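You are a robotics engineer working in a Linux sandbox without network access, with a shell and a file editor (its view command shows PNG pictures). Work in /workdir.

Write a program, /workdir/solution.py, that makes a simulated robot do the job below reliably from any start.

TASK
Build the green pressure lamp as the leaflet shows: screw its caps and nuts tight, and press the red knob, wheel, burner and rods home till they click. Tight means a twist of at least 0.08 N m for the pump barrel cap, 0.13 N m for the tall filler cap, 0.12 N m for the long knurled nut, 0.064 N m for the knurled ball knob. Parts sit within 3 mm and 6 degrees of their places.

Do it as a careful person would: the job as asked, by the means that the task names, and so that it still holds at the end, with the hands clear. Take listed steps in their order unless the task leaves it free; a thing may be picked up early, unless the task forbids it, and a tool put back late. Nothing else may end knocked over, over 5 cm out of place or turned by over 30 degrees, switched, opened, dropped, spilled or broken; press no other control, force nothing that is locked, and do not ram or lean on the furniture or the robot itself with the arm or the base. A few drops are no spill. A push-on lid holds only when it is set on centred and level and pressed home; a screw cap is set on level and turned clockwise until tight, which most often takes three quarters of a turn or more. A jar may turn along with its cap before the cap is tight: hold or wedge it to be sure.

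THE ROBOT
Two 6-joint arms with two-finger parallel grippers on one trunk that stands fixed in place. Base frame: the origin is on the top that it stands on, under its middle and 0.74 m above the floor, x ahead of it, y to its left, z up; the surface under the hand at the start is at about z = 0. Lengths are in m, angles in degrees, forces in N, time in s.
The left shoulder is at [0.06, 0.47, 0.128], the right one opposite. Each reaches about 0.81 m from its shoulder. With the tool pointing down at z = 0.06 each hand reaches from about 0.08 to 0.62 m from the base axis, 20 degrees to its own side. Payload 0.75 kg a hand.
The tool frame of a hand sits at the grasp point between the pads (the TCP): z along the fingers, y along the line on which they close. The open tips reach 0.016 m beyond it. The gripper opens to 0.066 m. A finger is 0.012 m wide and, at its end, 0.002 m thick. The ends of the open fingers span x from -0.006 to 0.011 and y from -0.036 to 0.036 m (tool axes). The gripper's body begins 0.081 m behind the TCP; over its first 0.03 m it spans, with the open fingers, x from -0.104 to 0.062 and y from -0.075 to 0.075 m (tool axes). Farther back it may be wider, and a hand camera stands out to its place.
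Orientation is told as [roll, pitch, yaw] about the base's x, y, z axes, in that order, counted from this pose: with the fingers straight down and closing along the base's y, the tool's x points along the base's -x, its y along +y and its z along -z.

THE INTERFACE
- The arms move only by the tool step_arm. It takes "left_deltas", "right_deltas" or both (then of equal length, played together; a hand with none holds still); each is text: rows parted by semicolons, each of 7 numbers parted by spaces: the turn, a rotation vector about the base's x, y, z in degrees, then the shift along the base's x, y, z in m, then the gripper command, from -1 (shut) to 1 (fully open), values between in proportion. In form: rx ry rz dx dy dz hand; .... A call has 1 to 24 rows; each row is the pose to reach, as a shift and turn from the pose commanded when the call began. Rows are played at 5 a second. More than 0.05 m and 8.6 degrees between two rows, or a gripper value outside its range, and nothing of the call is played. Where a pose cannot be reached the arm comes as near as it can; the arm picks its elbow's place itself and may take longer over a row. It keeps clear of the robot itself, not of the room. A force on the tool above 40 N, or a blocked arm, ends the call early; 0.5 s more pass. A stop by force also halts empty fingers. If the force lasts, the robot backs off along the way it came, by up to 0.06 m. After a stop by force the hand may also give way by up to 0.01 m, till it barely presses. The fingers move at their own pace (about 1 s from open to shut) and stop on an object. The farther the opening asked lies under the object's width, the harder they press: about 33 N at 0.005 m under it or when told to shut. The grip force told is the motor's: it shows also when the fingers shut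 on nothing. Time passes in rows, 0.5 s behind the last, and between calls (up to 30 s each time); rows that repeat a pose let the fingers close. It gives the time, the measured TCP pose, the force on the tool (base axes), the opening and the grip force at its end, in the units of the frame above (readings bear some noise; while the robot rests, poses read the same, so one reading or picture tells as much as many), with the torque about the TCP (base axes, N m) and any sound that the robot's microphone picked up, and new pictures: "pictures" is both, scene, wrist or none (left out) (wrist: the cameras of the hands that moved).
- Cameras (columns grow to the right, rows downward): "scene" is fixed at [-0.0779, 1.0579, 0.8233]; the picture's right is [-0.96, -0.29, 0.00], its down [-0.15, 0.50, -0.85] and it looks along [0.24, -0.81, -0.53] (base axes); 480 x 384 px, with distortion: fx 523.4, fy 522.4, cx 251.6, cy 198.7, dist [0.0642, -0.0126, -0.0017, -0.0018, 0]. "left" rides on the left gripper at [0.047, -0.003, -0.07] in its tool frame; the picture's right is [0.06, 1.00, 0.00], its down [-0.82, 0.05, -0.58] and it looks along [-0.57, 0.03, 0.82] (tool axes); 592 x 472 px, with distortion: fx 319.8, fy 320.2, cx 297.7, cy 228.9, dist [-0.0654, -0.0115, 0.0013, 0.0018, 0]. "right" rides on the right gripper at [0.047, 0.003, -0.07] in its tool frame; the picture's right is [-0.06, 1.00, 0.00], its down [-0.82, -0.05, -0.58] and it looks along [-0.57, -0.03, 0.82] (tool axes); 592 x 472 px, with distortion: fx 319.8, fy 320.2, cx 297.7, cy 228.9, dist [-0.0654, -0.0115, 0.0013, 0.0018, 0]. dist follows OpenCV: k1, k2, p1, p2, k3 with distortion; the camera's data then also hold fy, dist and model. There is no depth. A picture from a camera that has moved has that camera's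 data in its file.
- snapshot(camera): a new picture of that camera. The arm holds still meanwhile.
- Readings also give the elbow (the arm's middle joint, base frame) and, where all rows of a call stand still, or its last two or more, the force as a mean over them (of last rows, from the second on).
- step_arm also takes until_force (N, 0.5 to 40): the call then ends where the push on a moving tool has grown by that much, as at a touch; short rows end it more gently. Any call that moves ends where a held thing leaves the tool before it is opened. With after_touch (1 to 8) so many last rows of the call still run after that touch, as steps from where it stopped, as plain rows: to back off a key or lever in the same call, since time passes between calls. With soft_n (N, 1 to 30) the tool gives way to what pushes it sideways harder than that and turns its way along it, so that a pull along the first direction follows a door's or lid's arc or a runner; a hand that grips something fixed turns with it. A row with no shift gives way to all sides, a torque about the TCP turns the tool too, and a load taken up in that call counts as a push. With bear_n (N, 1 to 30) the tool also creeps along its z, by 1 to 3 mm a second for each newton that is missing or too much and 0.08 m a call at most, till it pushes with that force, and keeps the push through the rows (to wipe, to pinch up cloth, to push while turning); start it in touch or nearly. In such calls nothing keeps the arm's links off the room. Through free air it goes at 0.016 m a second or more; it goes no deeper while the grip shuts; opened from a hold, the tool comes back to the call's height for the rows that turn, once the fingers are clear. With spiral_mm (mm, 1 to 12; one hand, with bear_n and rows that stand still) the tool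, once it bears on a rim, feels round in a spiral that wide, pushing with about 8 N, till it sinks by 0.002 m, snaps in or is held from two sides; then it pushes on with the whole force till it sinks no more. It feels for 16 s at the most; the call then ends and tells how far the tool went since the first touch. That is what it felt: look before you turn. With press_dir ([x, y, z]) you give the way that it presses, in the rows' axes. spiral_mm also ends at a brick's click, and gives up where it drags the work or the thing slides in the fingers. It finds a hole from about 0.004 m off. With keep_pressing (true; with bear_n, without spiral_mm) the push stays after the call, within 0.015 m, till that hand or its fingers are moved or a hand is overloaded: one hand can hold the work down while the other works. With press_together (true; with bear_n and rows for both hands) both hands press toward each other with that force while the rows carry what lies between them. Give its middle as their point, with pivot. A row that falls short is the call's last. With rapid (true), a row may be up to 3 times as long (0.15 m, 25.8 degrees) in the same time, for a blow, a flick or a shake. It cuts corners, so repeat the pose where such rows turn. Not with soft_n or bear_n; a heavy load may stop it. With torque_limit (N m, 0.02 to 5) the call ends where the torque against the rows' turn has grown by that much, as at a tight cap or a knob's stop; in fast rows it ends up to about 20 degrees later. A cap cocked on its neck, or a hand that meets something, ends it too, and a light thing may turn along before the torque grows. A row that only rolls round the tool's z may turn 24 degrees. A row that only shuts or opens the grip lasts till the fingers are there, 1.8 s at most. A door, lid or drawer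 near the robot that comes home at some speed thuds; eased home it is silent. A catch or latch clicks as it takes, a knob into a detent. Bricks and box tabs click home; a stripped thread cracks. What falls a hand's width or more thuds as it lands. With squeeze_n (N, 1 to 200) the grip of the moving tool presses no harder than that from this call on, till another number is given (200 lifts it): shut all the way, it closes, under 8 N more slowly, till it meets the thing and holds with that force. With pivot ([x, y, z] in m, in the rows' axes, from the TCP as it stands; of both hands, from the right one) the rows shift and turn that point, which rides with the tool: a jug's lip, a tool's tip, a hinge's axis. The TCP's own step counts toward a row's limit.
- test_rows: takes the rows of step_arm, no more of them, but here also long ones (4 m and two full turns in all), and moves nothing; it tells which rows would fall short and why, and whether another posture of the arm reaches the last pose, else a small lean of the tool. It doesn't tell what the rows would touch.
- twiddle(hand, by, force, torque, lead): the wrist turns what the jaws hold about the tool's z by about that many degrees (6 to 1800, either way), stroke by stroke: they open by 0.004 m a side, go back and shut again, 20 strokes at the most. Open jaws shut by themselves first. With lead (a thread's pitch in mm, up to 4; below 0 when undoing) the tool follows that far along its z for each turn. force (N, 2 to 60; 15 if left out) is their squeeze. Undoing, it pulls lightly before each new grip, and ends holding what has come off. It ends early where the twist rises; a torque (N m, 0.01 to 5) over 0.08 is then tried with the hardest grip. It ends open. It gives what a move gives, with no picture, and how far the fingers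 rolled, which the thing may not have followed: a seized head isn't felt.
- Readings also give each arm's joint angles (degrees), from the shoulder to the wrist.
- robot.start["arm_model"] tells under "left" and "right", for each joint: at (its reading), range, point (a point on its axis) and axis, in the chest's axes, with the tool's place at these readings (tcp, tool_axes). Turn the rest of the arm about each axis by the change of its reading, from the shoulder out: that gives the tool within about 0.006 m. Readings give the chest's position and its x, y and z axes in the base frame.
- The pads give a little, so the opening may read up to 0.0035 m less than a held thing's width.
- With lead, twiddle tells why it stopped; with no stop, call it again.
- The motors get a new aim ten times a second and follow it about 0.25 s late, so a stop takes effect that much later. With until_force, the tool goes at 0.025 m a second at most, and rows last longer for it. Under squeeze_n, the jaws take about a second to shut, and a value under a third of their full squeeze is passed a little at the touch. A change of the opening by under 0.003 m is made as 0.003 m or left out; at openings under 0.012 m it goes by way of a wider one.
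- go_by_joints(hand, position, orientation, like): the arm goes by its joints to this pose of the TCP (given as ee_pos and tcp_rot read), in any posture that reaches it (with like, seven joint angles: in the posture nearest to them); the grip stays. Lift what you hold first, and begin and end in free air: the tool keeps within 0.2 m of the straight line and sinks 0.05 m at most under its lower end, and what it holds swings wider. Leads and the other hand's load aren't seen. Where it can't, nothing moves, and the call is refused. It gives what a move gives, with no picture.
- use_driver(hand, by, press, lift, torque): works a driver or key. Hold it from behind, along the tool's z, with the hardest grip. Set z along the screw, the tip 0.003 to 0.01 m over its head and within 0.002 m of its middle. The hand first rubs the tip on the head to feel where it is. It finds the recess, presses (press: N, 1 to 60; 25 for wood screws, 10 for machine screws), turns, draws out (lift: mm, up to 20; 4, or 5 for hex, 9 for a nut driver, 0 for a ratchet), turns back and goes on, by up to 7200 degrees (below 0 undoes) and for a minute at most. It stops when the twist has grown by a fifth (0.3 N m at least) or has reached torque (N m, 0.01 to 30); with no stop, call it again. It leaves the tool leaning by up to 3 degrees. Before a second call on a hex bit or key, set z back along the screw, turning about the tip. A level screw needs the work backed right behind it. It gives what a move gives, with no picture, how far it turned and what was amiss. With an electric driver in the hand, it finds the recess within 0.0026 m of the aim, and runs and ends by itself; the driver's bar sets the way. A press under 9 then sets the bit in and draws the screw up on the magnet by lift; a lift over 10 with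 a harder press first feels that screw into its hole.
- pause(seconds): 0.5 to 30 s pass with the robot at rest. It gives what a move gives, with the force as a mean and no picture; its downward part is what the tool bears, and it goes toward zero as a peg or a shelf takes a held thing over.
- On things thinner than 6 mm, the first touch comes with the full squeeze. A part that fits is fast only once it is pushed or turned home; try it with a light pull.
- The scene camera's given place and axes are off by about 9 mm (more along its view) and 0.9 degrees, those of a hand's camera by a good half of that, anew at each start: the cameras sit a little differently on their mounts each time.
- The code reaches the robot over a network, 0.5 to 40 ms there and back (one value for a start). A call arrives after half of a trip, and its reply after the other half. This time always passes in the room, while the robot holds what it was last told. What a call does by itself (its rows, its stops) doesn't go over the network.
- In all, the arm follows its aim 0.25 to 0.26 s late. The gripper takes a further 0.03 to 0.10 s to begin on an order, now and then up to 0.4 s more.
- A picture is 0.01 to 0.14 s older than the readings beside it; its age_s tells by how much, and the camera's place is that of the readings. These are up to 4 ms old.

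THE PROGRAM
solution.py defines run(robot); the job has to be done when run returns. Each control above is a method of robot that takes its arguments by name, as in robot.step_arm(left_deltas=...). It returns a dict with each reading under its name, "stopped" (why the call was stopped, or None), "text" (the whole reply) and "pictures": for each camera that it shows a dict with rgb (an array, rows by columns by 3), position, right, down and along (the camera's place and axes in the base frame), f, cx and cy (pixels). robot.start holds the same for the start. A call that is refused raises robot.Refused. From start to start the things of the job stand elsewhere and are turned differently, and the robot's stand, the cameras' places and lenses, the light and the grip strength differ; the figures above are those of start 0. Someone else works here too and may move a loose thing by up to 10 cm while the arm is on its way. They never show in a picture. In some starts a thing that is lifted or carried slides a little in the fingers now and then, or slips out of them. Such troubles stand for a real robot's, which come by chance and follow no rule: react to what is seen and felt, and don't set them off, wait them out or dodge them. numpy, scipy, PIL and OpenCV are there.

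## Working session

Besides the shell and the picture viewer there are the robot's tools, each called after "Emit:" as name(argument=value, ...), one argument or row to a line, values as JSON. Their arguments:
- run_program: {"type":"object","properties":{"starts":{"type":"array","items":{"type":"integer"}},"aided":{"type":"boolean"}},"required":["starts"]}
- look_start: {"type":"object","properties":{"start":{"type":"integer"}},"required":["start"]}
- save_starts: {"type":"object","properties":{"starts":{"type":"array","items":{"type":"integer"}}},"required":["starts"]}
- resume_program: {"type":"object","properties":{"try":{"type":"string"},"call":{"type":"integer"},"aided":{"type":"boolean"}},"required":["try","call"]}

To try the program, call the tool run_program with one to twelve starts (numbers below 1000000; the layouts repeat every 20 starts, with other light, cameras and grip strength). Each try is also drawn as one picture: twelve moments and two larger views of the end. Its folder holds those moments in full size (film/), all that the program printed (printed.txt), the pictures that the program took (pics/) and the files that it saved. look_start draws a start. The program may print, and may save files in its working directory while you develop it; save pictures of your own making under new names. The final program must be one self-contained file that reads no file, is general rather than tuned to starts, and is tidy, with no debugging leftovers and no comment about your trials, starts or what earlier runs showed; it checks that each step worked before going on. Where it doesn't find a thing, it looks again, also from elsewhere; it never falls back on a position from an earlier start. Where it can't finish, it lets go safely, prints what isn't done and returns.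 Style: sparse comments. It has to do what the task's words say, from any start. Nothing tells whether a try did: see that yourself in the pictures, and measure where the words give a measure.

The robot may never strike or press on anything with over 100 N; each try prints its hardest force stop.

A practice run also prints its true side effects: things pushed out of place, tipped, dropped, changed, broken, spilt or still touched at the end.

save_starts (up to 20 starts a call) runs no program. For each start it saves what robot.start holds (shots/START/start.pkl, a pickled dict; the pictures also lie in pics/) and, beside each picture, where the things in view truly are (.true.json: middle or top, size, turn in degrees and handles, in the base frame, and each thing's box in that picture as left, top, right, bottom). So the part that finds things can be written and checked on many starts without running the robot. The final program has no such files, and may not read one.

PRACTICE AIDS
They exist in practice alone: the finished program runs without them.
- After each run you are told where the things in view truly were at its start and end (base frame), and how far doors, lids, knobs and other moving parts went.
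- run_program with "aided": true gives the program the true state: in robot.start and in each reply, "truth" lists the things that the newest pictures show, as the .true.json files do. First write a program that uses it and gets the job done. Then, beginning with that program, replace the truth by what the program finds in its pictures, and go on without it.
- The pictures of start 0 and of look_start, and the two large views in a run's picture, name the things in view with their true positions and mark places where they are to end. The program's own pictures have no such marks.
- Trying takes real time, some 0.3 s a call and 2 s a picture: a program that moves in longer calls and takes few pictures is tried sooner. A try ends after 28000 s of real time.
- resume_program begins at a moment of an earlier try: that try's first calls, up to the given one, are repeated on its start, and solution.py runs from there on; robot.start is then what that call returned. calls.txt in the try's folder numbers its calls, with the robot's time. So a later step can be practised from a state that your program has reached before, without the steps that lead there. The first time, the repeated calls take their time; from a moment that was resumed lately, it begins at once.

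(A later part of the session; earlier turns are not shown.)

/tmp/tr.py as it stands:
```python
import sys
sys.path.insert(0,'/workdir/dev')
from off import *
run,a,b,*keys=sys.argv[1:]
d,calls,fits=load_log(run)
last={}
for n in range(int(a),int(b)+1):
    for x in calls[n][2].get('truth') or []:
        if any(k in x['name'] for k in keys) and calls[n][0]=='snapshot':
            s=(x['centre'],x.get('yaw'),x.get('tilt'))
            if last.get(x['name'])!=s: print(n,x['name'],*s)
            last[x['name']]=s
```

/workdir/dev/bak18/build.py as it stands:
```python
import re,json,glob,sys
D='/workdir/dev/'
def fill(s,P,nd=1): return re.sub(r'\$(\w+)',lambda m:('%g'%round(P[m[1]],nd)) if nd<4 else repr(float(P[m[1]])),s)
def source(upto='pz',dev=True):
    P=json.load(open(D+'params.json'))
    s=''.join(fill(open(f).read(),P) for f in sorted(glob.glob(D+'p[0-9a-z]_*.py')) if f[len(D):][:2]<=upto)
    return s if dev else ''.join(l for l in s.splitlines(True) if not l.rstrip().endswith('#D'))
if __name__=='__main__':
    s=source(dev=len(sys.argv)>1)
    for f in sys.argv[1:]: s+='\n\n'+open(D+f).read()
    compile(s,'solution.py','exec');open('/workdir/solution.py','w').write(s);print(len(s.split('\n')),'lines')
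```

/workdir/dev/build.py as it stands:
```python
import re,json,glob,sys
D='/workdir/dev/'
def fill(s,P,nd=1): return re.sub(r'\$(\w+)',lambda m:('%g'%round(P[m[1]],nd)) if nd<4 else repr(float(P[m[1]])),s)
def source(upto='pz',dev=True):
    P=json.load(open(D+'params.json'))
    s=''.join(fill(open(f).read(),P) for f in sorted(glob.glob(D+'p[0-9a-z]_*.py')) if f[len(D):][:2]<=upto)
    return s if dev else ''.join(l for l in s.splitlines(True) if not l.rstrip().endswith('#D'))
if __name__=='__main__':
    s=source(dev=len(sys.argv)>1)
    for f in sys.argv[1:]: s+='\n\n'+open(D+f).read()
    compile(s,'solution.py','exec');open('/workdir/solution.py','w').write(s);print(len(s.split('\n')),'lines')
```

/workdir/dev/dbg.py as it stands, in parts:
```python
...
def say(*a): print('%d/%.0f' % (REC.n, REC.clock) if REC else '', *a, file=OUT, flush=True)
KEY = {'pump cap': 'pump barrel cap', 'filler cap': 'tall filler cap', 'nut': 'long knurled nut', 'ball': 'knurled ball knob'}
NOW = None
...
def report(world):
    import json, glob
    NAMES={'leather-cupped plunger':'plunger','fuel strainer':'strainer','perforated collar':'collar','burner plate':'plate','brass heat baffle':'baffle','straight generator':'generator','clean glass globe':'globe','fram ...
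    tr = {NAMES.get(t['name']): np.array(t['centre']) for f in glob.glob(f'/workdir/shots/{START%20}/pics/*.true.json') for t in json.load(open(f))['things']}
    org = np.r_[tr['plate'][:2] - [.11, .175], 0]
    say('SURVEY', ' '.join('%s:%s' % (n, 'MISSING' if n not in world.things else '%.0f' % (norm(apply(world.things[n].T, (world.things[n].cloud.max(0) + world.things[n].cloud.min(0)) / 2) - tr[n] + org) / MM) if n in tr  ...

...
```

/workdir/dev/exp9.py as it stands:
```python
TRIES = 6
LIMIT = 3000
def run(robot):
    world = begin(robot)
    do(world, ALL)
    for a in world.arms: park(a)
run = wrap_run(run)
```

```bash
cd /workdir; R=019 /tmp/seg 109 "filler cap" | grep -vE "creep|  fit" | sed -n '14,110p' | cut -c1-200
```

```text
538/524    observe filler cap True (7.0 52.3 86.0|-1.2 -0.4 -33.4) local (0.3 57.6 73.8|-1.1 -0.6 -29.5)
538/524   hold left cost 2.3 lean 0 turn 300 angle 180 [ -59.58   33.01   64.1    -1.45   81.64 -119.52]
538/524   hold right cost 5.7 lean 4 turn 255 angle 158 [ 63.06  43.17  46.76  -2.82  88.58 -73.27]
538/524   watch 60 best 3.13 own 0.13 far 0.34 slope 14
556/548    at grasp (-0.1 1.1 1.6|0.5 0.1 0.1)
558/550    gripped opening 29.1 [-3.7  7.   0.5]
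559/553      turn True 180.0 179.5 [ 5.73 53.88 99.17] [-0.2 -1.1 -0.4] twist 0.00 lag 0.72 op 28.7 [(-8.0, 0.098)]
563/554    observe filler cap True (7.4 53.6 85.7|0.0 -1.7 -33.6) local (0.7 57.3 73.5|0.2 -1.8 -28.6)
563/554    stroke False borne 0.00 (0.7 57.3 73.5|0.2 -1.8 -28.6) tank (1.6 -3.5 12.3|-0.0 0.2 -4.9) [(-10.0, 0.097)]
564/557      turn True 0.0 0.4 [  7.03  52.99 101.95] [ 0.5 -1.2  1.7] twist -0.04 lag -0.66 op 35.0 [(92.0, 0.096)]
569/561    gripped opening 28.9 [-2.6  3.7  0.3]
570/564      turn True 180.0 179.3 [ 4.64 53.42 97.97] [ 1.7 -1.3 -0.4] twist 0.03 lag 0.72 op 28.7 [(-86.0, 0.096)]
574/567    observe filler cap True (7.0 54.2 85.3|0.7 -1.8 -32.5) local (0.8 57.5 73.1|0.8 -2.0 -28.5)
574/567    stroke False borne 0.01 (0.8 57.5 73.1|0.8 -1.9 -28.5) tank (1.9 -3.1 12.3|-0.0 0.2 -4.1) [(-87.0, 0.097)]
575/570      turn True 0.0 0.3 [  5.19  53.54 100.13] [-2.   3.6 -1.5] twist -0.06 lag -0.75 op 34.6 [(18.0, 0.096)]
580/574    gripped opening 29.6 [ 2.  -2.8  5.7]
581/578      turn True 180.0 179.7 [ 4.62 53.95 99.96] [ 1.5 -3.9 -0.2] twist -0.01 lag 0.53 op 29.5 [(-158.0, 0.095)]
585/581    observe filler cap True (5.4 54.2 84.6|1.0 -1.8 -31.3) local (0.7 57.7 72.3|1.1 -2.0 -28.5)
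585/581    stroke False borne 0.00 (0.7 57.7 72.3|1.1 -1.8 -28.5) tank (1.7 -3.4 12.3|-0.0 0.2 -2.8) [(-158.0, 0.095)]
586/584      turn True 0.0 0.5 [  4.64  52.21 101.5 ] [ 0.1 -0.3  0.4] twist -0.04 lag -0.59 op 35.3 [(-158.0, 0.095)]
591/588    gripped opening 29.6 [-3.8  6.3  0. ]
592/592      turn True 180.0 179.5 [  6.94  55.09 100.45] [-2.5  5.8 -0.1] twist 0.01 lag 0.61 op 29.5 [(26.0, 0.096)]
596/595    observe filler cap True (5.8 54.7 84.0|1.4 -1.3 -31.3) local (0.5 58.0 71.7|1.5 -1.4 -28.4)
596/595    stroke False borne 0.00 (0.5 58.0 71.7|1.5 -1.4 -28.4) tank (2.2 -3.2 12.3|-0.0 0.2 -2.9) [(26.0, 0.095)]
597/597      turn True 0.0 0.3 [  6.15  53.72 102.27] [-2.3  5.  -2. ] twist -0.05 lag -0.58 op 35.3 [(26.0, 0.095)]
602/602    gripped opening 29.5 [-2.5  4.7  0.6]
603/605      turn True 180.0 179.5 [ 5.19 54.81 98.69] [-1.6  2.1  0.9] twist 0.02 lag 0.64 op 29.3 [(-153.0, 0.095)]
607/608    observe filler cap True (4.9 55.9 83.3|1.6 -0.7 -30.6) local (0.3 58.2 71.0|1.6 -0.9 -28.3)
607/608    stroke False borne 0.01 (0.3 58.2 71.0|1.6 -0.9 -28.3) tank (2.0 -2.2 12.3|-0.0 0.2 -2.3) [(-153.0, 0.094)]
608/610      turn True 0.0 0.5 [  4.62  53.78 100.46] [-1.7  2.5 -0.6] twist -0.06 lag -0.77 op 35.3 [(-151.0, 0.094)]
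613/615    gripped opening 28.7 [-1.2  2.2  0.4]
614/618      turn True 180.0 179.8 [ 3.48 55.44 97.18] [ 1.5 -0.6 -0.2] twist -0.02 lag 0.42 op 28.7 [(28.0, 0.095)]
618/620    observe filler cap True (5.0 56.4 84.5|2.4 -0.8 -29.9) local (1.1 57.8 72.2|2.5 -0.9 -28.4)
618/620    stroke False borne 0.00 (1.1 57.8 72.2|2.3 -0.9 -28.4) tank (2.1 -1.4 12.3|-0.0 0.2 -1.5) [(27.0, 0.096)]
619/622      turn True 0.0 0.4 [ 4.4 54.7 98.4] [-1.1  1.2 -1. ] twist -0.06 lag -0.41 op 34.8 [(167.0, 0.094)]
624/626    gripped opening 29.5 [-5.   7.9 -0.6]
625/630      turn True 180.0 179.5 [ 2.47 56.17 99.83] [-3.   4.1  0.2] twist -0.01 lag 0.71 op 29.5 [(-13.0, 0.094)]
629/632    observe filler cap True (3.4 61.5 82.2|1.8 1.0 -29.5) local (-0.4 58.6 69.9|1.9 0.8 -28.4)
629/632    stroke False borne 0.00 (-0.4 58.6 69.9|1.9 0.8 -28.4) tank (2.4 3.0 12.3|-0.0 0.2 -1.1) [(-13.0, 0.093)]
630/635      turn True 0.0 0.6 [  2.71  56.59 101.8 ] [-1.5  2.7  1. ] twist -0.09 lag -0.90 op 35.7 [(70.0, 0.093)]
635/639    gripped opening 28.9 [-1.9  3.5 -0.6]
636/645      turn True 64.0 63.4 [ 2.54 61.5  95.89] [-0.2  0.3  0.2] twist 0.02 lag 0.78 op 28.9 [(8.0, 0.094)]
637/649      turn True 128.0 127.6 [-1.91 57.13 96.  ] [-3.4  0.6 -0.3] twist 0.03 lag 0.60 op 28.9 [(-57.0, 0.094)]
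638/652      turn True 180.0 179.7 [-4.25 57.12 95.49] [-4.3 -3.1  0.5] twist 0.05 lag 0.49 op 28.7 [(-110.0, 0.094)]
642/654    observe filler cap True (-3.1 63.7 81.7|1.8 0.9 -22.2) local (-0.4 58.6 69.4|1.9 0.6 -28.4)
642/654    stroke False borne 0.04 (-0.4 58.6 69.4|1.9 0.6 -28.4) tank (3.3 5.4 12.3|-0.0 0.2 6.1) [(-112.0, 0.092)]
643/657      turn True 0.0 0.5 [-3.55 57.27 96.24] [-2.6  6.7 -2.8] twist -0.08 lag -0.62 op 35.0 [(1.0, 0.093)]
648/661    gripped opening 28.7 [ 1.9 -3.7  4.7]
649/666      turn True 64.0 63.5 [-0.66 61.68 93.98] [-1.   2.5 -1.3] twist 0.08 lag 0.69 op 28.5 [(-63.0, 0.093)]
651/668      turn True 65.1 64.9 [-0.47 61.5  93.58] [ 1.2 -2.9 14.6] twist 0.00 lag 0.31 op 28.5 [(-64.0, 0.092)]
652/669      turn True 66.6 66.0 [-0.4  61.21 93.57] [-2.1  5.6 10.4] twist -0.02 lag 0.70 op 28.5 [(-65.0, 0.092)]
653/669      turn True 68.1 67.5 [-0.4  60.82 93.46] [ 2.5 -2.5 16.6] twist -0.00 lag 0.71 op 28.5 [(-67.0, 0.092)]
654/670      turn True 69.6 69.1 [-0.4  60.55 93.47] [-0.1  0.6  9.6] twist 0.05 lag 0.61 op 28.5 [(-68.0, 0.092)]
655/672    >> step_arm stopped in row 9 (left hand): the torque grew by the amount asked; the commanded pose is now the measured one stopped in row 9 (left hand): the torque grew by the amount asked; 
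655/672      turn False 97.3 97.3 [-0.98 56.23 93.43] [ 2.1 -2.4 -0.2] twist -0.02 lag -0.05 op 28.5 [(-97.0, 0.092)]
656/673      turn True 98.8 98.0 [-0.88 56.19 93.32] [ 3.6 -6.2  2.3] twist 0.03 lag 0.74 op 28.5 [(-97.0, 0.092)]
657/674      turn True 100.3 99.7 [-1.08 56.   93.32] [-1.1  1.   0. ] twist 0.01 lag 0.54 op 28.5 [(-99.0, 0.092)]
658/675      turn True 101.8 101.1 [-1.09 56.02 93.32] [ 3.8 -6.4  2.8] twist -0.00 lag 0.63 op 28.5 [(-101.0, 0.092)]
659/675      turn True 103.3 102.4 [-1.18 55.93 93.32] [-2.4  2.  -0.7] twist 0.01 lag 0.87 op 28.5 [(-102.0, 0.092)]
660/676      turn True 104.8 104.2 [-1.38 55.71 93.42] [-3.4  2.3 -1.9] twist 0.00 lag 0.56 op 28.5 [(-104.0, 0.092)]
661/680      turn True 168.8 168.6 [-9.55 53.08 95.24] [-8.6  6.6 -0.2] twist -0.05 lag 0.20 op 28.5 [(-168.0, 0.094)]
662/681      turn True 180.0 179.3 [-10.76  53.6   95.97] [-9.5  5.8  0.9] twist 0.07 lag 0.61 op 28.5 [(-179.0, 0.095)]
663/682      turn True 181.5 181.1 [-10.76  53.53  96.28] [-10.9   7.4  -4.4] twist 0.05 lag 0.31 op 28.5 [(180.0, 0.095)]
664/682      turn True 183.0 182.3 [-10.77  53.55  96.46] [-11.    9.2  -5.4] twist 0.05 lag 0.61 op 28.5 [(178.0, 0.095)]
665/683      turn True 184.5 183.9 [-10.84  53.34  96.46] [-7.6  3.1  2.4] twist 0.15 lag 0.56 op 28.5 [(177.0, 0.095)]
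666/684      turn True 186.0 185.5 [-11.03  52.95  96.75] [-8.9  2.7  1.5] twist 0.14 lag 0.44 op 28.5 [(175.0, 0.095)]
670/686    spin tank 8 0.19 at0 0.09
670/686    observe filler cap False (-10.9 65.5 81.2|1.7 1.0 -14.0) local (-0.4 58.6 68.8|1.9 0.6 -28.4)
670/686    stroke False borne 0.14 (-0.4 58.6 68.8|1.9 0.6 -28.4) tank (3.9 8.7 12.3|-0.0 0.2 14.4) [(175.0, 0.103)]
671/691      turn True 0.0 -1.1 [-11.47  51.69 111.68] [-2.8  6.9 -2.1] twist -0.04 lag 0.64 op 34.6 [(-114.0, 0.092)]
676/697    gripped opening 0.0 [ 0.5  0.5 -0.7]
676/697 TROUBLE the filler cap is not between the fingers 
680/701   hold left cost 3.5 lean 0 turn 285 angle 180 [ -61.     31.11   68.17   -0.57   82.46 -104.94]
680/701   hold right cost 6.4 lean 4 turn 248 angle 75 [ 64.5   41.29  51.22  -0.8   83.5  -66.51]
680/701   watch 54 best 2.98 own 0.10 far 0.25 slope 14
695/716    at grasp (-0.1 0.0 2.6|-0.5 0.4 0.0)
697/718    gripped opening 0.0 [ 1.1 -2.1 -0.3]
697/718 TROUBLE the filler cap is not between the fingers 
701/723   hold left cost 3.8 lean 0 turn 248 angle 142 [-60.98  31.19  68.05  -0.63  82.5  -67.4 ]
701/723   hold right cost 7.3 lean 4 turn 248 angle 82 [ 64.48  41.44  50.95  -0.71  83.69 -66.53]
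701/723   watch 61 best 3.13 own 0.16 far 0.25 slope 14
716/738    at grasp (-0.2 -0.6 4.5|-0.2 -0.5 -0.1)
718/740    gripped opening 0.0 [ 1.5 -1.4  0.5]
718/740 TROUBLE the filler cap is not between the fingers 
722/746   hold left cost 5.4 lean 0 turn 292 angle 180 [ -62.09   31.93   66.82   -0.8    83.02 -112.31]
722/746   hold right cost 6.9 lean 0 turn 292 angle 172 [  64.75   42.8    48.34   -0.6    89.09 -111.55]
722/746   watch 56 best 3.02 own 0.34 far 0.25 slope 14
737/760    at grasp (-0.3 0.4 1.7|0.0 -0.5 0.3)
739/762    gripped opening 0.0 [-1.5  1.4 -1.5]
739/762 TROUBLE the filler cap is not between the fingers 
743/766   hold left cost 5.2 lean 4 turn 202 angle 180 [-62.14  28.78  72.15  -0.8   76.83 -22.33]
743/766   hold right cost 7.0 lean 0 turn 330 angle 128 [  64.76   42.75   48.43   -0.59   89.05 -149.08]
743/766   watch 51 best 2.97 own 0.08 far 0.25 slope 14
755/782 TROUBLE the fingers do not get round the filler cap 
758/785   hold left cost 4.8 lean 0 turn 285 angle 180 [ -62.08   31.98   66.73   -0.82   83.07 -104.82]
758/785   hold right cost 6.9 lean 4 turn 278 angle 150 [ 64.76  38.64  56.    -0.56  81.61 -96.63]
758/785   watch 56 best 2.82 own 0.16 far 0.25 slope 14
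```

```bash
cd /workdir/dev; python /tmp/tr.py 019_start109 535 700 filler knob wheel | awk '{printf "%s; ", $0; if (NR%3==0) print ""}' | sed 's/tall filler cap/F/g; s/red pump knob/K/g; s/black valve handwheel/W/g' | cut -c1-200;  R=019 /tmp/seg 109 "filler cap" | awk -F/ '$1>=614 && $1<=650' | cut -c1-220
```

```text
537 K [0.309, -0.093, 0.106] 159.0 0; 537 F [0.317, 0.023, 0.097] 175.0 0; 537 W [0.255, -0.031, 0.095] -155.0 0; 
562 K [0.306, -0.092, 0.106] 158.0 1; 562 F [0.317, 0.024, 0.097] -10.0 1; 562 W [0.254, -0.028, 0.095] -156.0 1; 
573 K [0.307, -0.092, 0.106] 159.0 0; 573 F [0.316, 0.024, 0.097] -87.0 0; 573 W [0.254, -0.029, 0.095] -155.0 0; 
584 K [0.309, -0.092, 0.106] 160.0 0; 584 F [0.314, 0.025, 0.095] -158.0 0; 584 W [0.254, -0.031, 0.095] -154.0 0; 
595 K [0.309, -0.091, 0.106] 161.0 0; 595 F [0.315, 0.025, 0.095] 26.0 0; 595 W [0.254, -0.03, 0.095] -154.0 0; 
606 K [0.31, -0.09, 0.106] 161.0 0; 606 F [0.314, 0.026, 0.094] -153.0 0; 606 W [0.254, -0.03, 0.095] -153.0 0; 
617 K [0.31, -0.091, 0.106] 161.0 1; 617 F [0.315, 0.026, 0.096] 27.0 1; 617 W [0.254, -0.03, 0.096] -153.0 1; 
628 K [0.311, -0.085, 0.106] 163.0 0; 628 F [0.313, 0.031, 0.093] -13.0 0; 628 W [0.254, -0.026, 0.095] -152.0 0; 
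641 K [0.319, -0.082, 0.106] 170.0 0; 641 F [0.307, 0.033, 0.092] -112.0 0; 641 W [0.255, -0.031, 0.095] -145.0 0; 
669 K [0.329, -0.079, 0.107] 177.0 5; 669 F [0.303, 0.035, 0.103] 175.0 5; 669 W [0.259, -0.034, 0.102] -138.0 5; 
685 K [0.356, -0.064, 0.106] -150.0 0; 685 F [0.266, 0.009, 0.092] -114.0 0; 685 W [0.275, -0.073, 0.095] -100.0 0; 
614/618      turn True 180.0 179.8 [ 3.48 55.44 97.18] [ 1.5 -0.6 -0.2] twist -0.02 lag 0.42 op 28.7 [(28.0, 0.095)]
618/620   fit r617l618 7 0.41 [281, 429] cam 0.0 tank 0.6 plunger 0.9 knob 0.9 strainer 1.0 pump cap 1.0 filler cap 1.0
618/620   fit r617l618 7 0.41 [281, 429] cam 0.0 tank 0.8 plunger 1.1 knob 1.1 strainer 1.1 pump cap 1.1 filler cap 1.1
618/620   fit r617l618 7 0.41 [281, 429] cam 0.0 tank 0.8 plunger 1.1 knob 1.1 strainer 1.2 pump cap 1.1 filler cap 1.1
618/620   fit r617 22 0.55 [1025] cam 0.1 
618/620   fit l618 22 0.48 [699] cam 0.3 
618/620   fit r617l618 ['filler cap'] 0.43 [16, 130] cam 0.0 filler cap 1.8
618/620   fit r617l618 ['filler cap'] 0.60 [16, 125] cam 0.0 filler cap 2.0
618/620   fit r617l618 ['filler cap'] 0.62 [16, 127] cam 0.0 filler cap 2.2
618/620    observe filler cap True (5.0 56.4 84.5|2.4 -0.8 -29.9) local (1.1 57.8 72.2|2.5 -0.9 -28.4)
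618/620    stroke False borne 0.00 (1.1 57.8 72.2|2.3 -0.9 -28.4) tank (2.1 -1.4 12.3|-0.0 0.2 -1.5) [(27.0, 0.096)]
619/622      turn True 0.0 0.4 [ 4.4 54.7 98.4] [-1.1  1.2 -1. ] twist -0.06 lag -0.41 op 34.8 [(167.0, 0.094)]
619/622      creep [-0.11  1.21 -1.42  2.26  0.44  0.48] [0.   0.   0.   0.14 0.32 0.  ] [-0. -0. -0. -0. -0. -0.] [-1.1  1.2 -1. ]
620/623      creep [ 0.02  1.3  -1.54  2.28  0.47  0.29] [0.   0.   0.   0.18 0.33 0.  ] [-0. -0. -0.  1.  1. -0.] [ 1.9 -3.9  0.1]
621/624      creep [ 0.32 -0.99 -1.47  1.66  0.38  0.29] [ 0.    0.    0.    0.   -0.26  0.  ] [-0. -0. -0.  1.  1. -0.] [-0.8  2.6 -2. ]
624/626    gripped opening 29.5 [-5.   7.9 -0.6]
625/630      turn True 180.0 179.5 [ 2.47 56.17 99.83] [-3.   4.1  0.2] twist -0.01 lag 0.71 op 29.5 [(-13.0, 0.094)]
629/632   fit r628l629 7 0.50 [277, 447] cam 0.4 tank 3.6 plunger 3.7 knob 3.6 strainer 3.6 pump cap 3.7 wheel 3.2 filler cap 3.5
629/632   fit r628l629 7 0.50 [279, 453] cam 0.1 tank 4.5 plunger 4.6 knob 4.6 strainer 4.6 pump cap 4.6 wheel 3.8 filler cap 4.8
629/632   fit r628l629 7 0.50 [277, 453] cam 0.0 tank 4.4 plunger 4.4 knob 4.4 strainer 4.4 pump cap 4.4 wheel 3.9 filler cap 4.5
629/632   fit r628 22 0.58 [1010] cam 0.2 
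629/632   fit l629 22 0.54 [732] cam 0.4 tank 0.6 plunger 0.6 knob 0.6 strainer 0.6 pump cap 0.6 wheel 0.6 filler cap 0.6
629/632   fit r628l629 ['filler cap'] 0.31 [17, 136] cam 0.0 filler cap 1.0
629/632   fit r628l629 ['filler cap'] 0.53 [17, 137] cam 0.0 filler cap 2.0
629/632   fit r628l629 ['filler cap'] 0.59 [17, 137] cam 0.0 filler cap 2.3
629/632    observe filler cap True (3.4 61.5 82.2|1.8 1.0 -29.5) local (-0.4 58.6 69.9|1.9 0.8 -28.4)
629/632    stroke False borne 0.00 (-0.4 58.6 69.9|1.9 0.8 -28.4) tank (2.4 3.0 12.3|-0.0 0.2 -1.1) [(-13.0, 0.093)]
630/635      turn True 0.0 0.6 [  2.71  56.59 101.8 ] [-1.5  2.7  1. ] twist -0.09 lag -0.90 op 35.7 [(70.0, 0.093)]
630/635      creep [ 0.49  4.5  -7.12  1.77  1.48  1.11] [ 0.29  0.    1.33  0.   -0.56 -0.69] [-0. -0. -0. -0. -0. -0.] [-1.5  2.7  1. ]
631/636      creep [-0.18  1.77  0.    1.53  1.33 -0.69] [0.08 0.   0.   0.   0.46 0.69] [ 1. -0.  1. -0. -1. -1.] [ 1.8 -3.6  1.4]
632/637      creep [ 0.68 -0.57  0.    1.01  0.96 -0.04] [ 0.04  0.    0.    0.   -0.21  0.  ] [ 1. -0.  1. -0.  1.  1.] [ 0.8 -2.8  0. ]
635/639    gripped opening 28.9 [-1.9  3.5 -0.6]
636/645      turn True 64.0 63.4 [ 2.54 61.5  95.89] [-0.2  0.3  0.2] twist 0.02 lag 0.78 op 28.9 [(8.0, 0.094)]
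637/649      turn True 128.0 127.6 [-1.91 57.13 96.  ] [-3.4  0.6 -0.3] twist 0.03 lag 0.60 op 28.9 [(-57.0, 0.094)]
638/652      turn True 180.0 179.7 [-4.25 57.12 95.49] [-4.3 -3.1  0.5] twist 0.05 lag 0.49 op 28.7 [(-110.0, 0.094)]
642/654   fit r641l642 7 0.32 [266, 450] cam 0.2 tank 1.4 plunger 3.8 knob 3.8 strainer 2.0 pump cap 3.9 wheel 2.0 filler cap 1.9
642/654   fit r641l642 7 0.52 [270, 450] cam 0.0 tank 2.4 plunger 8.4 knob 8.5 strainer 6.9 pump cap 8.6 wheel 5.1 filler cap 6.8
642/654   fit r641l642 7 0.52 [270, 452] cam 0.0 tank 2.5 plunger 8.5 knob 8.6 strainer 6.9 pump cap 8.6 wheel 5.1 filler cap 6.9
642/654   fit r641 22 0.59 [1022] cam 0.1 
642/654   fit l642 22 0.56 [702] cam 0.2 
642/654   fit r641l642 ['filler cap'] 0.51 [9, 134] cam 0.0 
642/654   fit r641l642 ['filler cap'] 0.51 [9, 134] cam 0.0 
642/654   fit r641l642 ['filler cap'] 0.51 [9, 134] cam 0.0 
642/654    observe filler cap True (-3.1 63.7 81.7|1.8 0.9 -22.2) local (-0.4 58.6 69.4|1.9 0.6 -28.4)
642/654    stroke False borne 0.04 (-0.4 58.6 69.4|1.9 0.6 -28.4) tank (3.3 5.4 12.3|-0.0 0.2 6.1) [(-112.0, 0.092)]
643/657      turn True 0.0 0.5 [-3.55 57.27 96.24] [-2.6  6.7 -2.8] twist -0.08 lag -0.62 op 35.0 [(1.0, 0.093)]
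643/657      creep [ 1.55  6.11 -2.    1.31  0.06  8.31] [ 0.49  0.    0.4   0.    0.78 -6.75] [-0. -0. -0. -0. -0. -0.] [-2.6  6.7 -2.8]
644/658      creep [ 0.67  0.96 -2.01  0.37 -0.48  0.72] [ 0.12  0.    0.38  0.   -0.32 -0.53] [ 1. -0.  1. -0.  1. -1.] [ 1.  -2.1  0.3]
645/659      creep [ 0.04  0.59  0.    0.42 -0.36  0.05] [0.04 0.   0.1  0.   0.   0.  ] [ 1. -0.  1. -0. -1. -1.] [ 1.7 -6.4  2.8]
648/661    gripped opening 28.7 [ 1.9 -3.7  4.7]
649/666      turn True 64.0 63.5 [-0.66 61.68 93.98] [-1.   2.5 -1.3] twist 0.08 lag 0.69 op 28.5 [(-63.0, 0.093)]
```

```bash
cd /workdir/dev; mkdir -p bak19 && cp p*.py params.json build.py dbg.py exp9.py bak19/; wc -l p*.py; cat pa_hands.py
```

```text
   102 p0_head.py
   117 p1_shapes.py
    98 p2_models.py
   185 p3_view.py
   229 p4_arm.py
   211 p5_world.py
   207 p6_find.py
   256 p7_plan.py
   138 p8_survey.py
   307 p9_grasp.py
   354 pa_hands.py
    99 pb_job.py
  2303 total


# ---------------------------------------------------------------- handling

GIVE = 1 / np.array([60, 265, 300, 15, 45, 15])


def slippage(arm, shift, turn):
    """How a held part may have slid and swung between the pads."""
    L = lever(PAD - arm.held.local[:3, 3])
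    return L @ spread(shift * np.array([1, 0.1, 1]), turn * np.array([0.7, 1, 0.35])) @ L.T


def observe(arm, part, near, far, shove=0):
    """Looks at a part with both cameras; the tank may have been shoved by some millimetres."""
    world, tank = arm.world, arm.world.things['tank']
    views = [world.snap(arm.other), world.snap(arm)]
    if shove:
        world.jostle(shove)
        track(views, tank, spread(0, 0), spread([7, 7, 0], [0, 0, 6]))
    if shove > 1:
        spin(views, tank, 36)
        world.jostle(1.5)
        world.fit(views, world.stack(tank), 0.3)
    for view in views:
        view.placed = world.register(view)
    if part is arm.held:
        world.fit(views[:1], arm.fingers, 0.45, spread(0.2, 0.2))
    found = track(views, part, near, far)
    if found and part is arm.held and len(part.shapes) > 1 and spin(views, part, 12):
        axis = np.r_[0, 0, 0, part.local[:3, 2]] * DEG
        track(views, part, near + np.outer(axis, axis), far)
    say('   observe', part.name, found, pose(part.T), 'local', pose(part.local))  #D
    return found


def check_load(arm, grip, scale=0.3, swings=()):
    """Finds how the part lies in the fingers; it may have swung by some of the angles."""
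    world, part = arm.world, arm.held
    if not grip.holds(arm):
        raise Trouble(f'the {part.name} has slipped out')
    if observe(arm, part, slippage(arm, scale, 1.5 * scale), slippage(arm, 5, 10)) or not len(swings):
        return
    views, known = [arm.other.view, arm.view], [t for t in world.things.values() if t is not part]
    ghosts = [part.at(arm.T @ frame(PAD, rot(Y * angle)) @ shifted(part.local, -PAD)) for angle in swings]
    shares = [share * count / (count + 10) for share, count in (polish(g, views, known, spread(3, 5)) for g in ghosts)]
    say('   swings', np.array(shares))  #D
    if max(shares) > enough(part):
        part.local = inv(arm.T) @ ghosts[np.argmax(shares)].T
        track(views, part, slippage(arm, 1.5, 3) + spread(0.5, 1), slippage(arm, 5, 10))


def approach(arm, grip, part, grasp, seated=False):
    """Brings the open fingers round the part."""
    travel(arm, arm.solve(shifted(part.T @ grasp, headroom(grip, part) * Z)), min(grip.wide, OPEN))
    view, far = look(arm), spread([6, 6, 0.5], np.array([2, 2, 8]) + 5 * np.abs(part.T[:3, 2]))
    if not seated and not track([view], part, spread([0.7, 0.7, 0.2], 0.7), far):
        arm.world.lose(part)
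        raise Trouble(f'the {part.name} is not where it was')
    line(arm, shifted(part.T @ grasp, 15 * MM * Z))
    track([look(arm)], part, spread(0.2, 0.2), spread([1, 1, 0.3], 0.5) if seated else spread([2, 2, 0.3], 1))
    steer(arm, shifted(part.T @ grasp, 10 * MM * Z), PAD, 2, 3 * MM)
    goal = shifted(part.T @ grasp, -1.2 * MM * Z)
    if lower(arm, goal, PAD) > 3.5 * MM:
        raise Trouble(f'the fingers do not get round the {part.name}')
    if arm.force[2] < 7:
        steer(arm, goal, PAD, 2)
    say('   at grasp', pose(inv(part.T @ grasp) @ arm.T))  #D


def close(arm, grip, part, squeeze=HARD):
    arm.grip(0, squeeze_n=squeeze)
    say('   gripped', 'opening %.1f' % (arm.opening / MM), arm.force)  #D
    if grip.width and not grip.holds(arm):
        raise Trouble(f'the {part.name} is not between the fingers')


def unthread(world, step):
    """How far the part has to rise to be clear of the lamp."""
    d = world.things[step.name].T[:3, 3] - step.place.pose(world)[:3, 3]
    return max(step.place.lift(world) - d[2], 0) * (norm(d[:2]) < 15 * MM)


def take(arm, step, part, grasp):
    """Grips the part and lifts it."""
    approach(arm, step.grip, part, grasp)
    close(arm, step.grip, part)
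    local, rise = inv(arm.T) @ part.T, max(headroom(step.grip, part), unthread(arm.world, step))
    arm.held, part.firm = part, False
    part.local = shifted(local, -Y * apply(local, apply(grasp, PAD))[1])
    arm.world.put(part.name, part.local, slippage(arm, 1, 2) + spread(0.3, 0.7), arm)
    line(arm, shifted(arm.T, rise * Z), 8 * MM)


def bear(arm, force):
    """Makes the hand push down with about that force."""
    middle, play = arm.lag(arm.q)
    arm.slack = -np.sign(force * arm.J[2]) * [0, 1, 1, 0, 0, 0]
    arm.send([chain(arm.q + middle + arm.idle + arm.slack * play - force * GIVE * arm.J[2])[0]])


def relax(arm):
    bear(arm, 0)


def push(arm, most):
    """Pushes down, ever harder, until there is a click."""
    start = apply(arm.T, PAD)
    for force in range(6, most + 1, 3):
        if arm.world.clicked() or norm(arm.force) > 35 or norm(apply(arm.T, PAD) - start) > 14 * MM:
            break
        bear(arm, force)
        say('     press', force, (apply(arm.T, PAD) - start) / MM, arm.force, (angles(arm.command) - arm.q) / DEG, arm.world.sounds)  #D


def release(arm, grip, host):
    part = arm.held
    relax(arm)
    T = part.T
    arm.grip(grip.loose)
    arm.held = None
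    arm.world.put(part.name, inv(host.T) @ T, spread(1, 2), host)


def bring(arm, grip, place, falls):
    """Takes the held part through its gates and down to its place."""
    world, part = arm.world, arm.held

    def over(height):
        R = place.pose(world, part)[:3, :3]
        return frame(apply(world.things[guide].T, point) + (height - mouth) * Z, R) @ inv(part.local)

    def tip():
        return apply(part.local, mouth * Z)

    for k, (mouth, guide, point) in enumerate(place.gates):
        for height in (9 * MM, 4.5 * MM):
            if above(arm, over(height), tip()) > -1.5 * MM or not k:
                if k:
                    lower(arm, over(height), tip())
                else:
                    line(arm, over(np.clip(above(arm, over(0), tip()), height, height + 3 * MM)), 8 * MM)
                steer(arm, over(height), tip(), 2, 2 * MM)
                check_load(arm, grip)
        room, last = place.heights(world)[k], k == len(place.gates) - 1
        depth, beyond = (room, -0.5 * MM if falls else 6 * MM) if last else (3 * MM, 0)
        for attempt in range(6):
            aside = heading(2.4 * attempt) * 0.45 * MM * max(attempt - 1, 0) ** 0.7
            steer(arm, shifted(over(2 * MM), aside), tip())
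            say('   gate', k, pose(part.T), 'off', (apply(arm.T, tip()) - apply(over(0), tip())) / MM)  #D
            short = lower(arm, shifted(over(-depth - beyond), aside), tip()) - beyond
            say('   down', pose(part.T), 'short %.1f' % (short / MM), arm.force)  #D
            if short < min(0.5 * depth, 3 * MM) + 3 * MM * falls:
                if depth > 8 * MM:
                    check_load(arm, grip, 1)
                if depth <= 8 * MM or above(arm, over(0), tip()) < -0.3 * depth:
                    break
            relax(arm)
            world.jostle(1)
            line(arm, shifted(arm.T, (5 * MM - above(arm, over(0), tip())) * Z), 6 * MM)
            check_load(arm, grip, 1)
        else:
            raise Trouble(f'the {part.name} does not go on')
    world.jostle(0.7)


def move(world, step, plan):
    """Takes the part, unless it is in hand already, and puts it at the plan's place."""
    arm, grip, part, swings = plan.arm, step.grip, world.things[step.name], np.arange(-60, 61, 10) * DEG

    def post_watcher():
        gates = plan.place.heights(world)
        stages = [shifted(plan.target, h * Z) for h in (gates[-1] + 6 * MM, gates[0] * (len(gates) > 1))]
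        postures = column(arm, plan.target @ plan.grasp, plan.lift) + column(arm, part.T @ plan.grasp, headroom(grip, part))
        watch(arm.other, part, stages, plan.grasp, grip.width, postures)

    post_watcher()
    if arm.held is None:
        take(arm, step, part, plan.grasp)
        check_load(arm, grip, 1, swings)
    for _ in range(3):
        slid = gap(inv(part.local), plan.grasp)
        if norm(slid[:3]) > 5 * MM or norm(slid[3:]) > 8 * DEG:
            plan = choose(world, step)
            post_watcher()
        before = part.local
        travel(arm, arm.solve(shifted(plan.target, plan.lift * Z) @ inv(part.local)))
        check_load(arm, grip, 1, swings)
        if norm(gap(inv(part.local), inv(before))[:3]) < 4 * MM:
            break
    falls = step.falls and plan.place is step.place
    bring(arm, grip, plan.place, falls)
    if step.ledge is grip and plan.place is step.place and step.rests(world):
        push(arm, 21)
    release(arm, grip, world.things[plan.place.host])
    sunk = plan.place.pose(world)[2, 3] - part.T[2, 3]
    part.local = shifted(part.local, (sunk - step.deeper if falls else max(sunk, 0)) * Z)
    withdraw(arm)
    part.firm = observe(arm, part, spread(0.3, 0.5), spread([4, 4, 2 + 5 * falls], 4))


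# ---------------------------------------------------------------- pressing and screwing

STIFF, FIRM, SPARE = 0.07, 0.1, 0.085
PITCH = 1.15 * MM


def get_hold(world, step, turning):
    """Brings the arm that suits best round a part that rests in its place. Gives it, its grasp and its stroke."""
    part, grip, choices = world.things[step.name], step.grip if turning else step.ledge, []
    for arm in world.arms:
        G = rolls(arm, grip, part) if turning else grasps(grip)
        cost, Q = reaches(arm, grip, part, G)
        cost, angle = sweeps(cost + 130 * G[..., 2, 1] ** 2 + TILTS[:, None] / (20 * DEG), Q) if turning else (
            cost + np.abs(LEANS)[:, None, None] / (15 * DEG), np.zeros(cost.shape))
        k = np.unravel_index(cost.argmin(), cost.shape)
        say('  hold', arm.side, 'cost %.1f lean %.0f turn %.0f angle %.0f' % (cost[k], (TILTS if turning else LEANS)[k[0]] / DEG, k[-1] * (7.5 if turning else 15), angle[k] / DEG), Q[k] / DEG)  #D
        choices.append((cost[k], arm, G[k], angle[k]))
    cost, arm, grasp, angle = min(choices, key=lambda choice: choice[0])
    if not np.isfinite(cost):
        raise Trouble(f'neither arm can get at the {part.name}')
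    postures = [arm.solve(part.T @ grasp @ frame(R=rot(Z * a))) for a in np.linspace(0, angle, 7)]
    watch(arm.other, part, [part.T], grasp, grip.width, postures + column(arm, part.T @ grasp, headroom(grip, part)))
    approach(arm, grip, part, grasp, True)
    return arm, grasp, angle


def press(world, step):
    """Presses a part home."""
    part, grip = world.things[step.name], step.ledge
    arm, grasp, _ = get_hold(world, step, False)
    close(arm, grip, part)
    if step.offset(world)[2] > 2.5 * DEG and not step.twist:
        part.local = inv(part.parent.T) @ step.place.pose(world, part)
        steer(arm, part.T @ grasp, PAD, 3, 3 * MM)
    lower(arm, shifted(part.T @ grasp, -8 * MM * Z), PAD)
    push(arm, 48)
    relax(arm)
    arm.grip(grip.loose)
    withdraw(arm)
    step.settle(world, step.deeper * (step.twist > 0 or not world.clicked()))
    observe(arm, part, spread([0.3, 0.3, 1], 1), spread(1, 2), 1.5)
    if not world.clicked():
        raise Trouble(f'the {part.name} does not click')


class Stroke:
    """One turn of a cap, made with the last joint alone."""

    def __init__(self, arm):
        self.arm, self.start, self.angle = arm, arm.q[5], 0.0

    def twist(self):
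        """The torque that the hand turns with, beyond its joint's friction."""
        return -self.arm.moment @ self.arm.reading[:3, 2] - 0.05

    def to(self, angle, pace=8 * DEG, **options):
        """Turns clockwise to an angle from the start; returns whether the hand was let through."""
        arm = self.arm
        turns = np.linspace(0, angle - self.angle, 2 + int(abs(angle - self.angle) / pace))
        free = arm.send([arm.command @ frame(R=rot(Z * a)) for a in turns[1:]], **options)
        self.angle = angle if free else arm.q[5] - self.start
        say('     turn', free, '%.1f %.1f' % (self.angle / DEG, (arm.q[5] - self.start) / DEG), apply(arm.T, AXLE) / MM, arm.force, 'twist %.2f lag %.2f op %.1f' % (self.twist(), (angles(arm.command) - arm.q)[5] / DEG, arm.opening / MM), truly())  #D
        return free

    def tighten(self, angle, twist, stiff, pace=4 * DEG, weight=0):
        """Turns fast while the cap runs freely. Once it is stiff, the hand bears down to keep the tank from turning
        along, and turns in small steps until the cap takes well over the twist or the fingers slide on it.
        Returns the most that it took."""
        last, most, slow, strained = 0.0, 0.0, 5 * stiff, 0
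        while self.angle < angle + (5 if slow else -1) * DEG and strained < 8 and most < twist + SPARE:
            if slow and weight:
                bear(self.arm, weight)
                self.angle, weight = self.arm.q[5] - self.start, 0
            if slow:
                self.to(self.angle + 1.5 * DEG)
            elif not self.to(min(self.angle + 16 * pace, angle), pace, torque_limit=0.11):
                slow = 6
            last, most = self.twist(), max(most, (last + self.twist()) / 2)
            slow = max(slow - 1, 4 * (last > STIFF))
            strained += most > max(twist, FIRM)
        return most


def turn_firmly(arm, step, angle, low, stiff):
    """One stroke with the hardest grip. Gives the stroke and the twist that the part bore."""
    relax(arm)
    close(arm, step.grip, arm.world.things[step.name])
    stroke = Stroke(arm)
    borne = stroke.tighten(angle, step.twist, stiff, (4 if low else 14) * DEG, 65 * step.twist)
    relax(arm)
    return stroke, borne


def turn_gently(arm, step, angle, low):
    """One stroke with a light grip, for a leaning hand pries at the part toward the stroke's ends.
    Once the part is low, its twist is tried halfway, where the fingers are level, with the hardest grip."""
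    part = arm.world.things[step.name]
    close(arm, step.grip, part, 6)
    stroke, borne = Stroke(arm), 0.0
    if low:
        stroke.to(angle / 2 - 5 * DEG, 5 * DEG)
        close(arm, step.grip, part)
        borne = stroke.tighten(stroke.angle + 5 * DEG, step.twist, True)
    if borne < STIFF:
        stroke.to(angle, 5 * DEG, torque_limit=0.08, squeeze_n=6)
    return stroke, borne


def poise(arm, goal):
    """Brings the hand back to the goal if it has strayed, and else leaves it at rest."""
    for allowed in np.linspace(1.3, 3, 8) * MM:
        if norm((apply(arm.T, AXLE) - apply(goal, AXLE)) * [1, 1, 0.8]) < allowed or not creep(arm, goal, AXLE):
            break
    say('     poised', (apply(arm.T, AXLE) - apply(goal, AXLE)) / MM)  #D


def screw(world, step):
    """Turns the part clockwise, stroke by stroke, until it is down and bears its twist."""
    part, tank = world.things[step.name], world.things['tank']
    arm, grasp, angle = get_hold(world, step, True)
    borne, held = 0.0, 0
    for turns in np.arange(0, 10, angle / (2 * np.pi)):
        height = step.offset(world)[1]
        if step.ledge:
            poise(arm, shifted(part.T @ grasp, 1 * MM * Z))
            stroke, borne = turn_gently(arm, step, angle, height < 0.8 * MM or turns > 6.5)
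        else:
            stroke, borne = turn_firmly(arm, step, angle, height < 1.4 * MM, borne > STIFF)
        world.fixed.add(step.name)
        held = (held + (borne > max(step.twist, FIRM))) * (borne > STIFF)
        tight = held == (2 if step.ledge else 3) or borne > step.twist + SPARE
        arm.grip(step.grip.loose)
        part.local = shifted(part.local, -PITCH * stroke.angle / (2 * np.pi) * Z * (step.offset(world)[1] > 0))
        observe(arm, part, spread([0.2, 0.2, 0.6], [0.3, 0.3, 0]), spread([1, 1, 2], [1, 1, 0]), 1 + (borne > STIFF))
        step.settle(world, step.deeper)
        say('   stroke', tight, 'borne %.2f' % borne, pose(part.local), 'tank', pose(tank.T), truly())  #D
        if tight or world.popped():
            break
        stroke.to(0, 22 * DEG)
        if not step.ledge:
            # The tank creeps along with the cap; gripping a little to one side draws it back.
            back = np.cross(part.T[:3, 3] - tank.T[:3, 3], Z) * np.clip(rotvec(tank.T[:3, :3])[2] / 4, -DEG, DEG)
            steer(arm, shifted(part.T @ grasp, back - 1 * MM * Z), AXLE, 3)
    # A finger that rubs on the part on the way up can lift the tank by it.
    room, openings = Room(arm), step.grip.loose + np.arange(4) * 4 * MM
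    arm.grip(max(openings, key=lambda opening: room.margins(arm.q[None], opening)[0] + opening / 10))
    say('   widened %.1f' % (arm.opening / MM), [room.margins(arm.q[None], opening)[0] / MM for opening in openings])  #D
    withdraw(arm)
    observe(arm, part, spread(0.5, 0.5), spread([1, 1, 2], 1), 1.5)
    if world.popped():
        raise Trouble(f'what the {part.name} is screwed to has come loose')
    if not tight or step.offset(world)[1] > 2 * MM:
        raise Trouble(f'the {part.name} is not tight')
```

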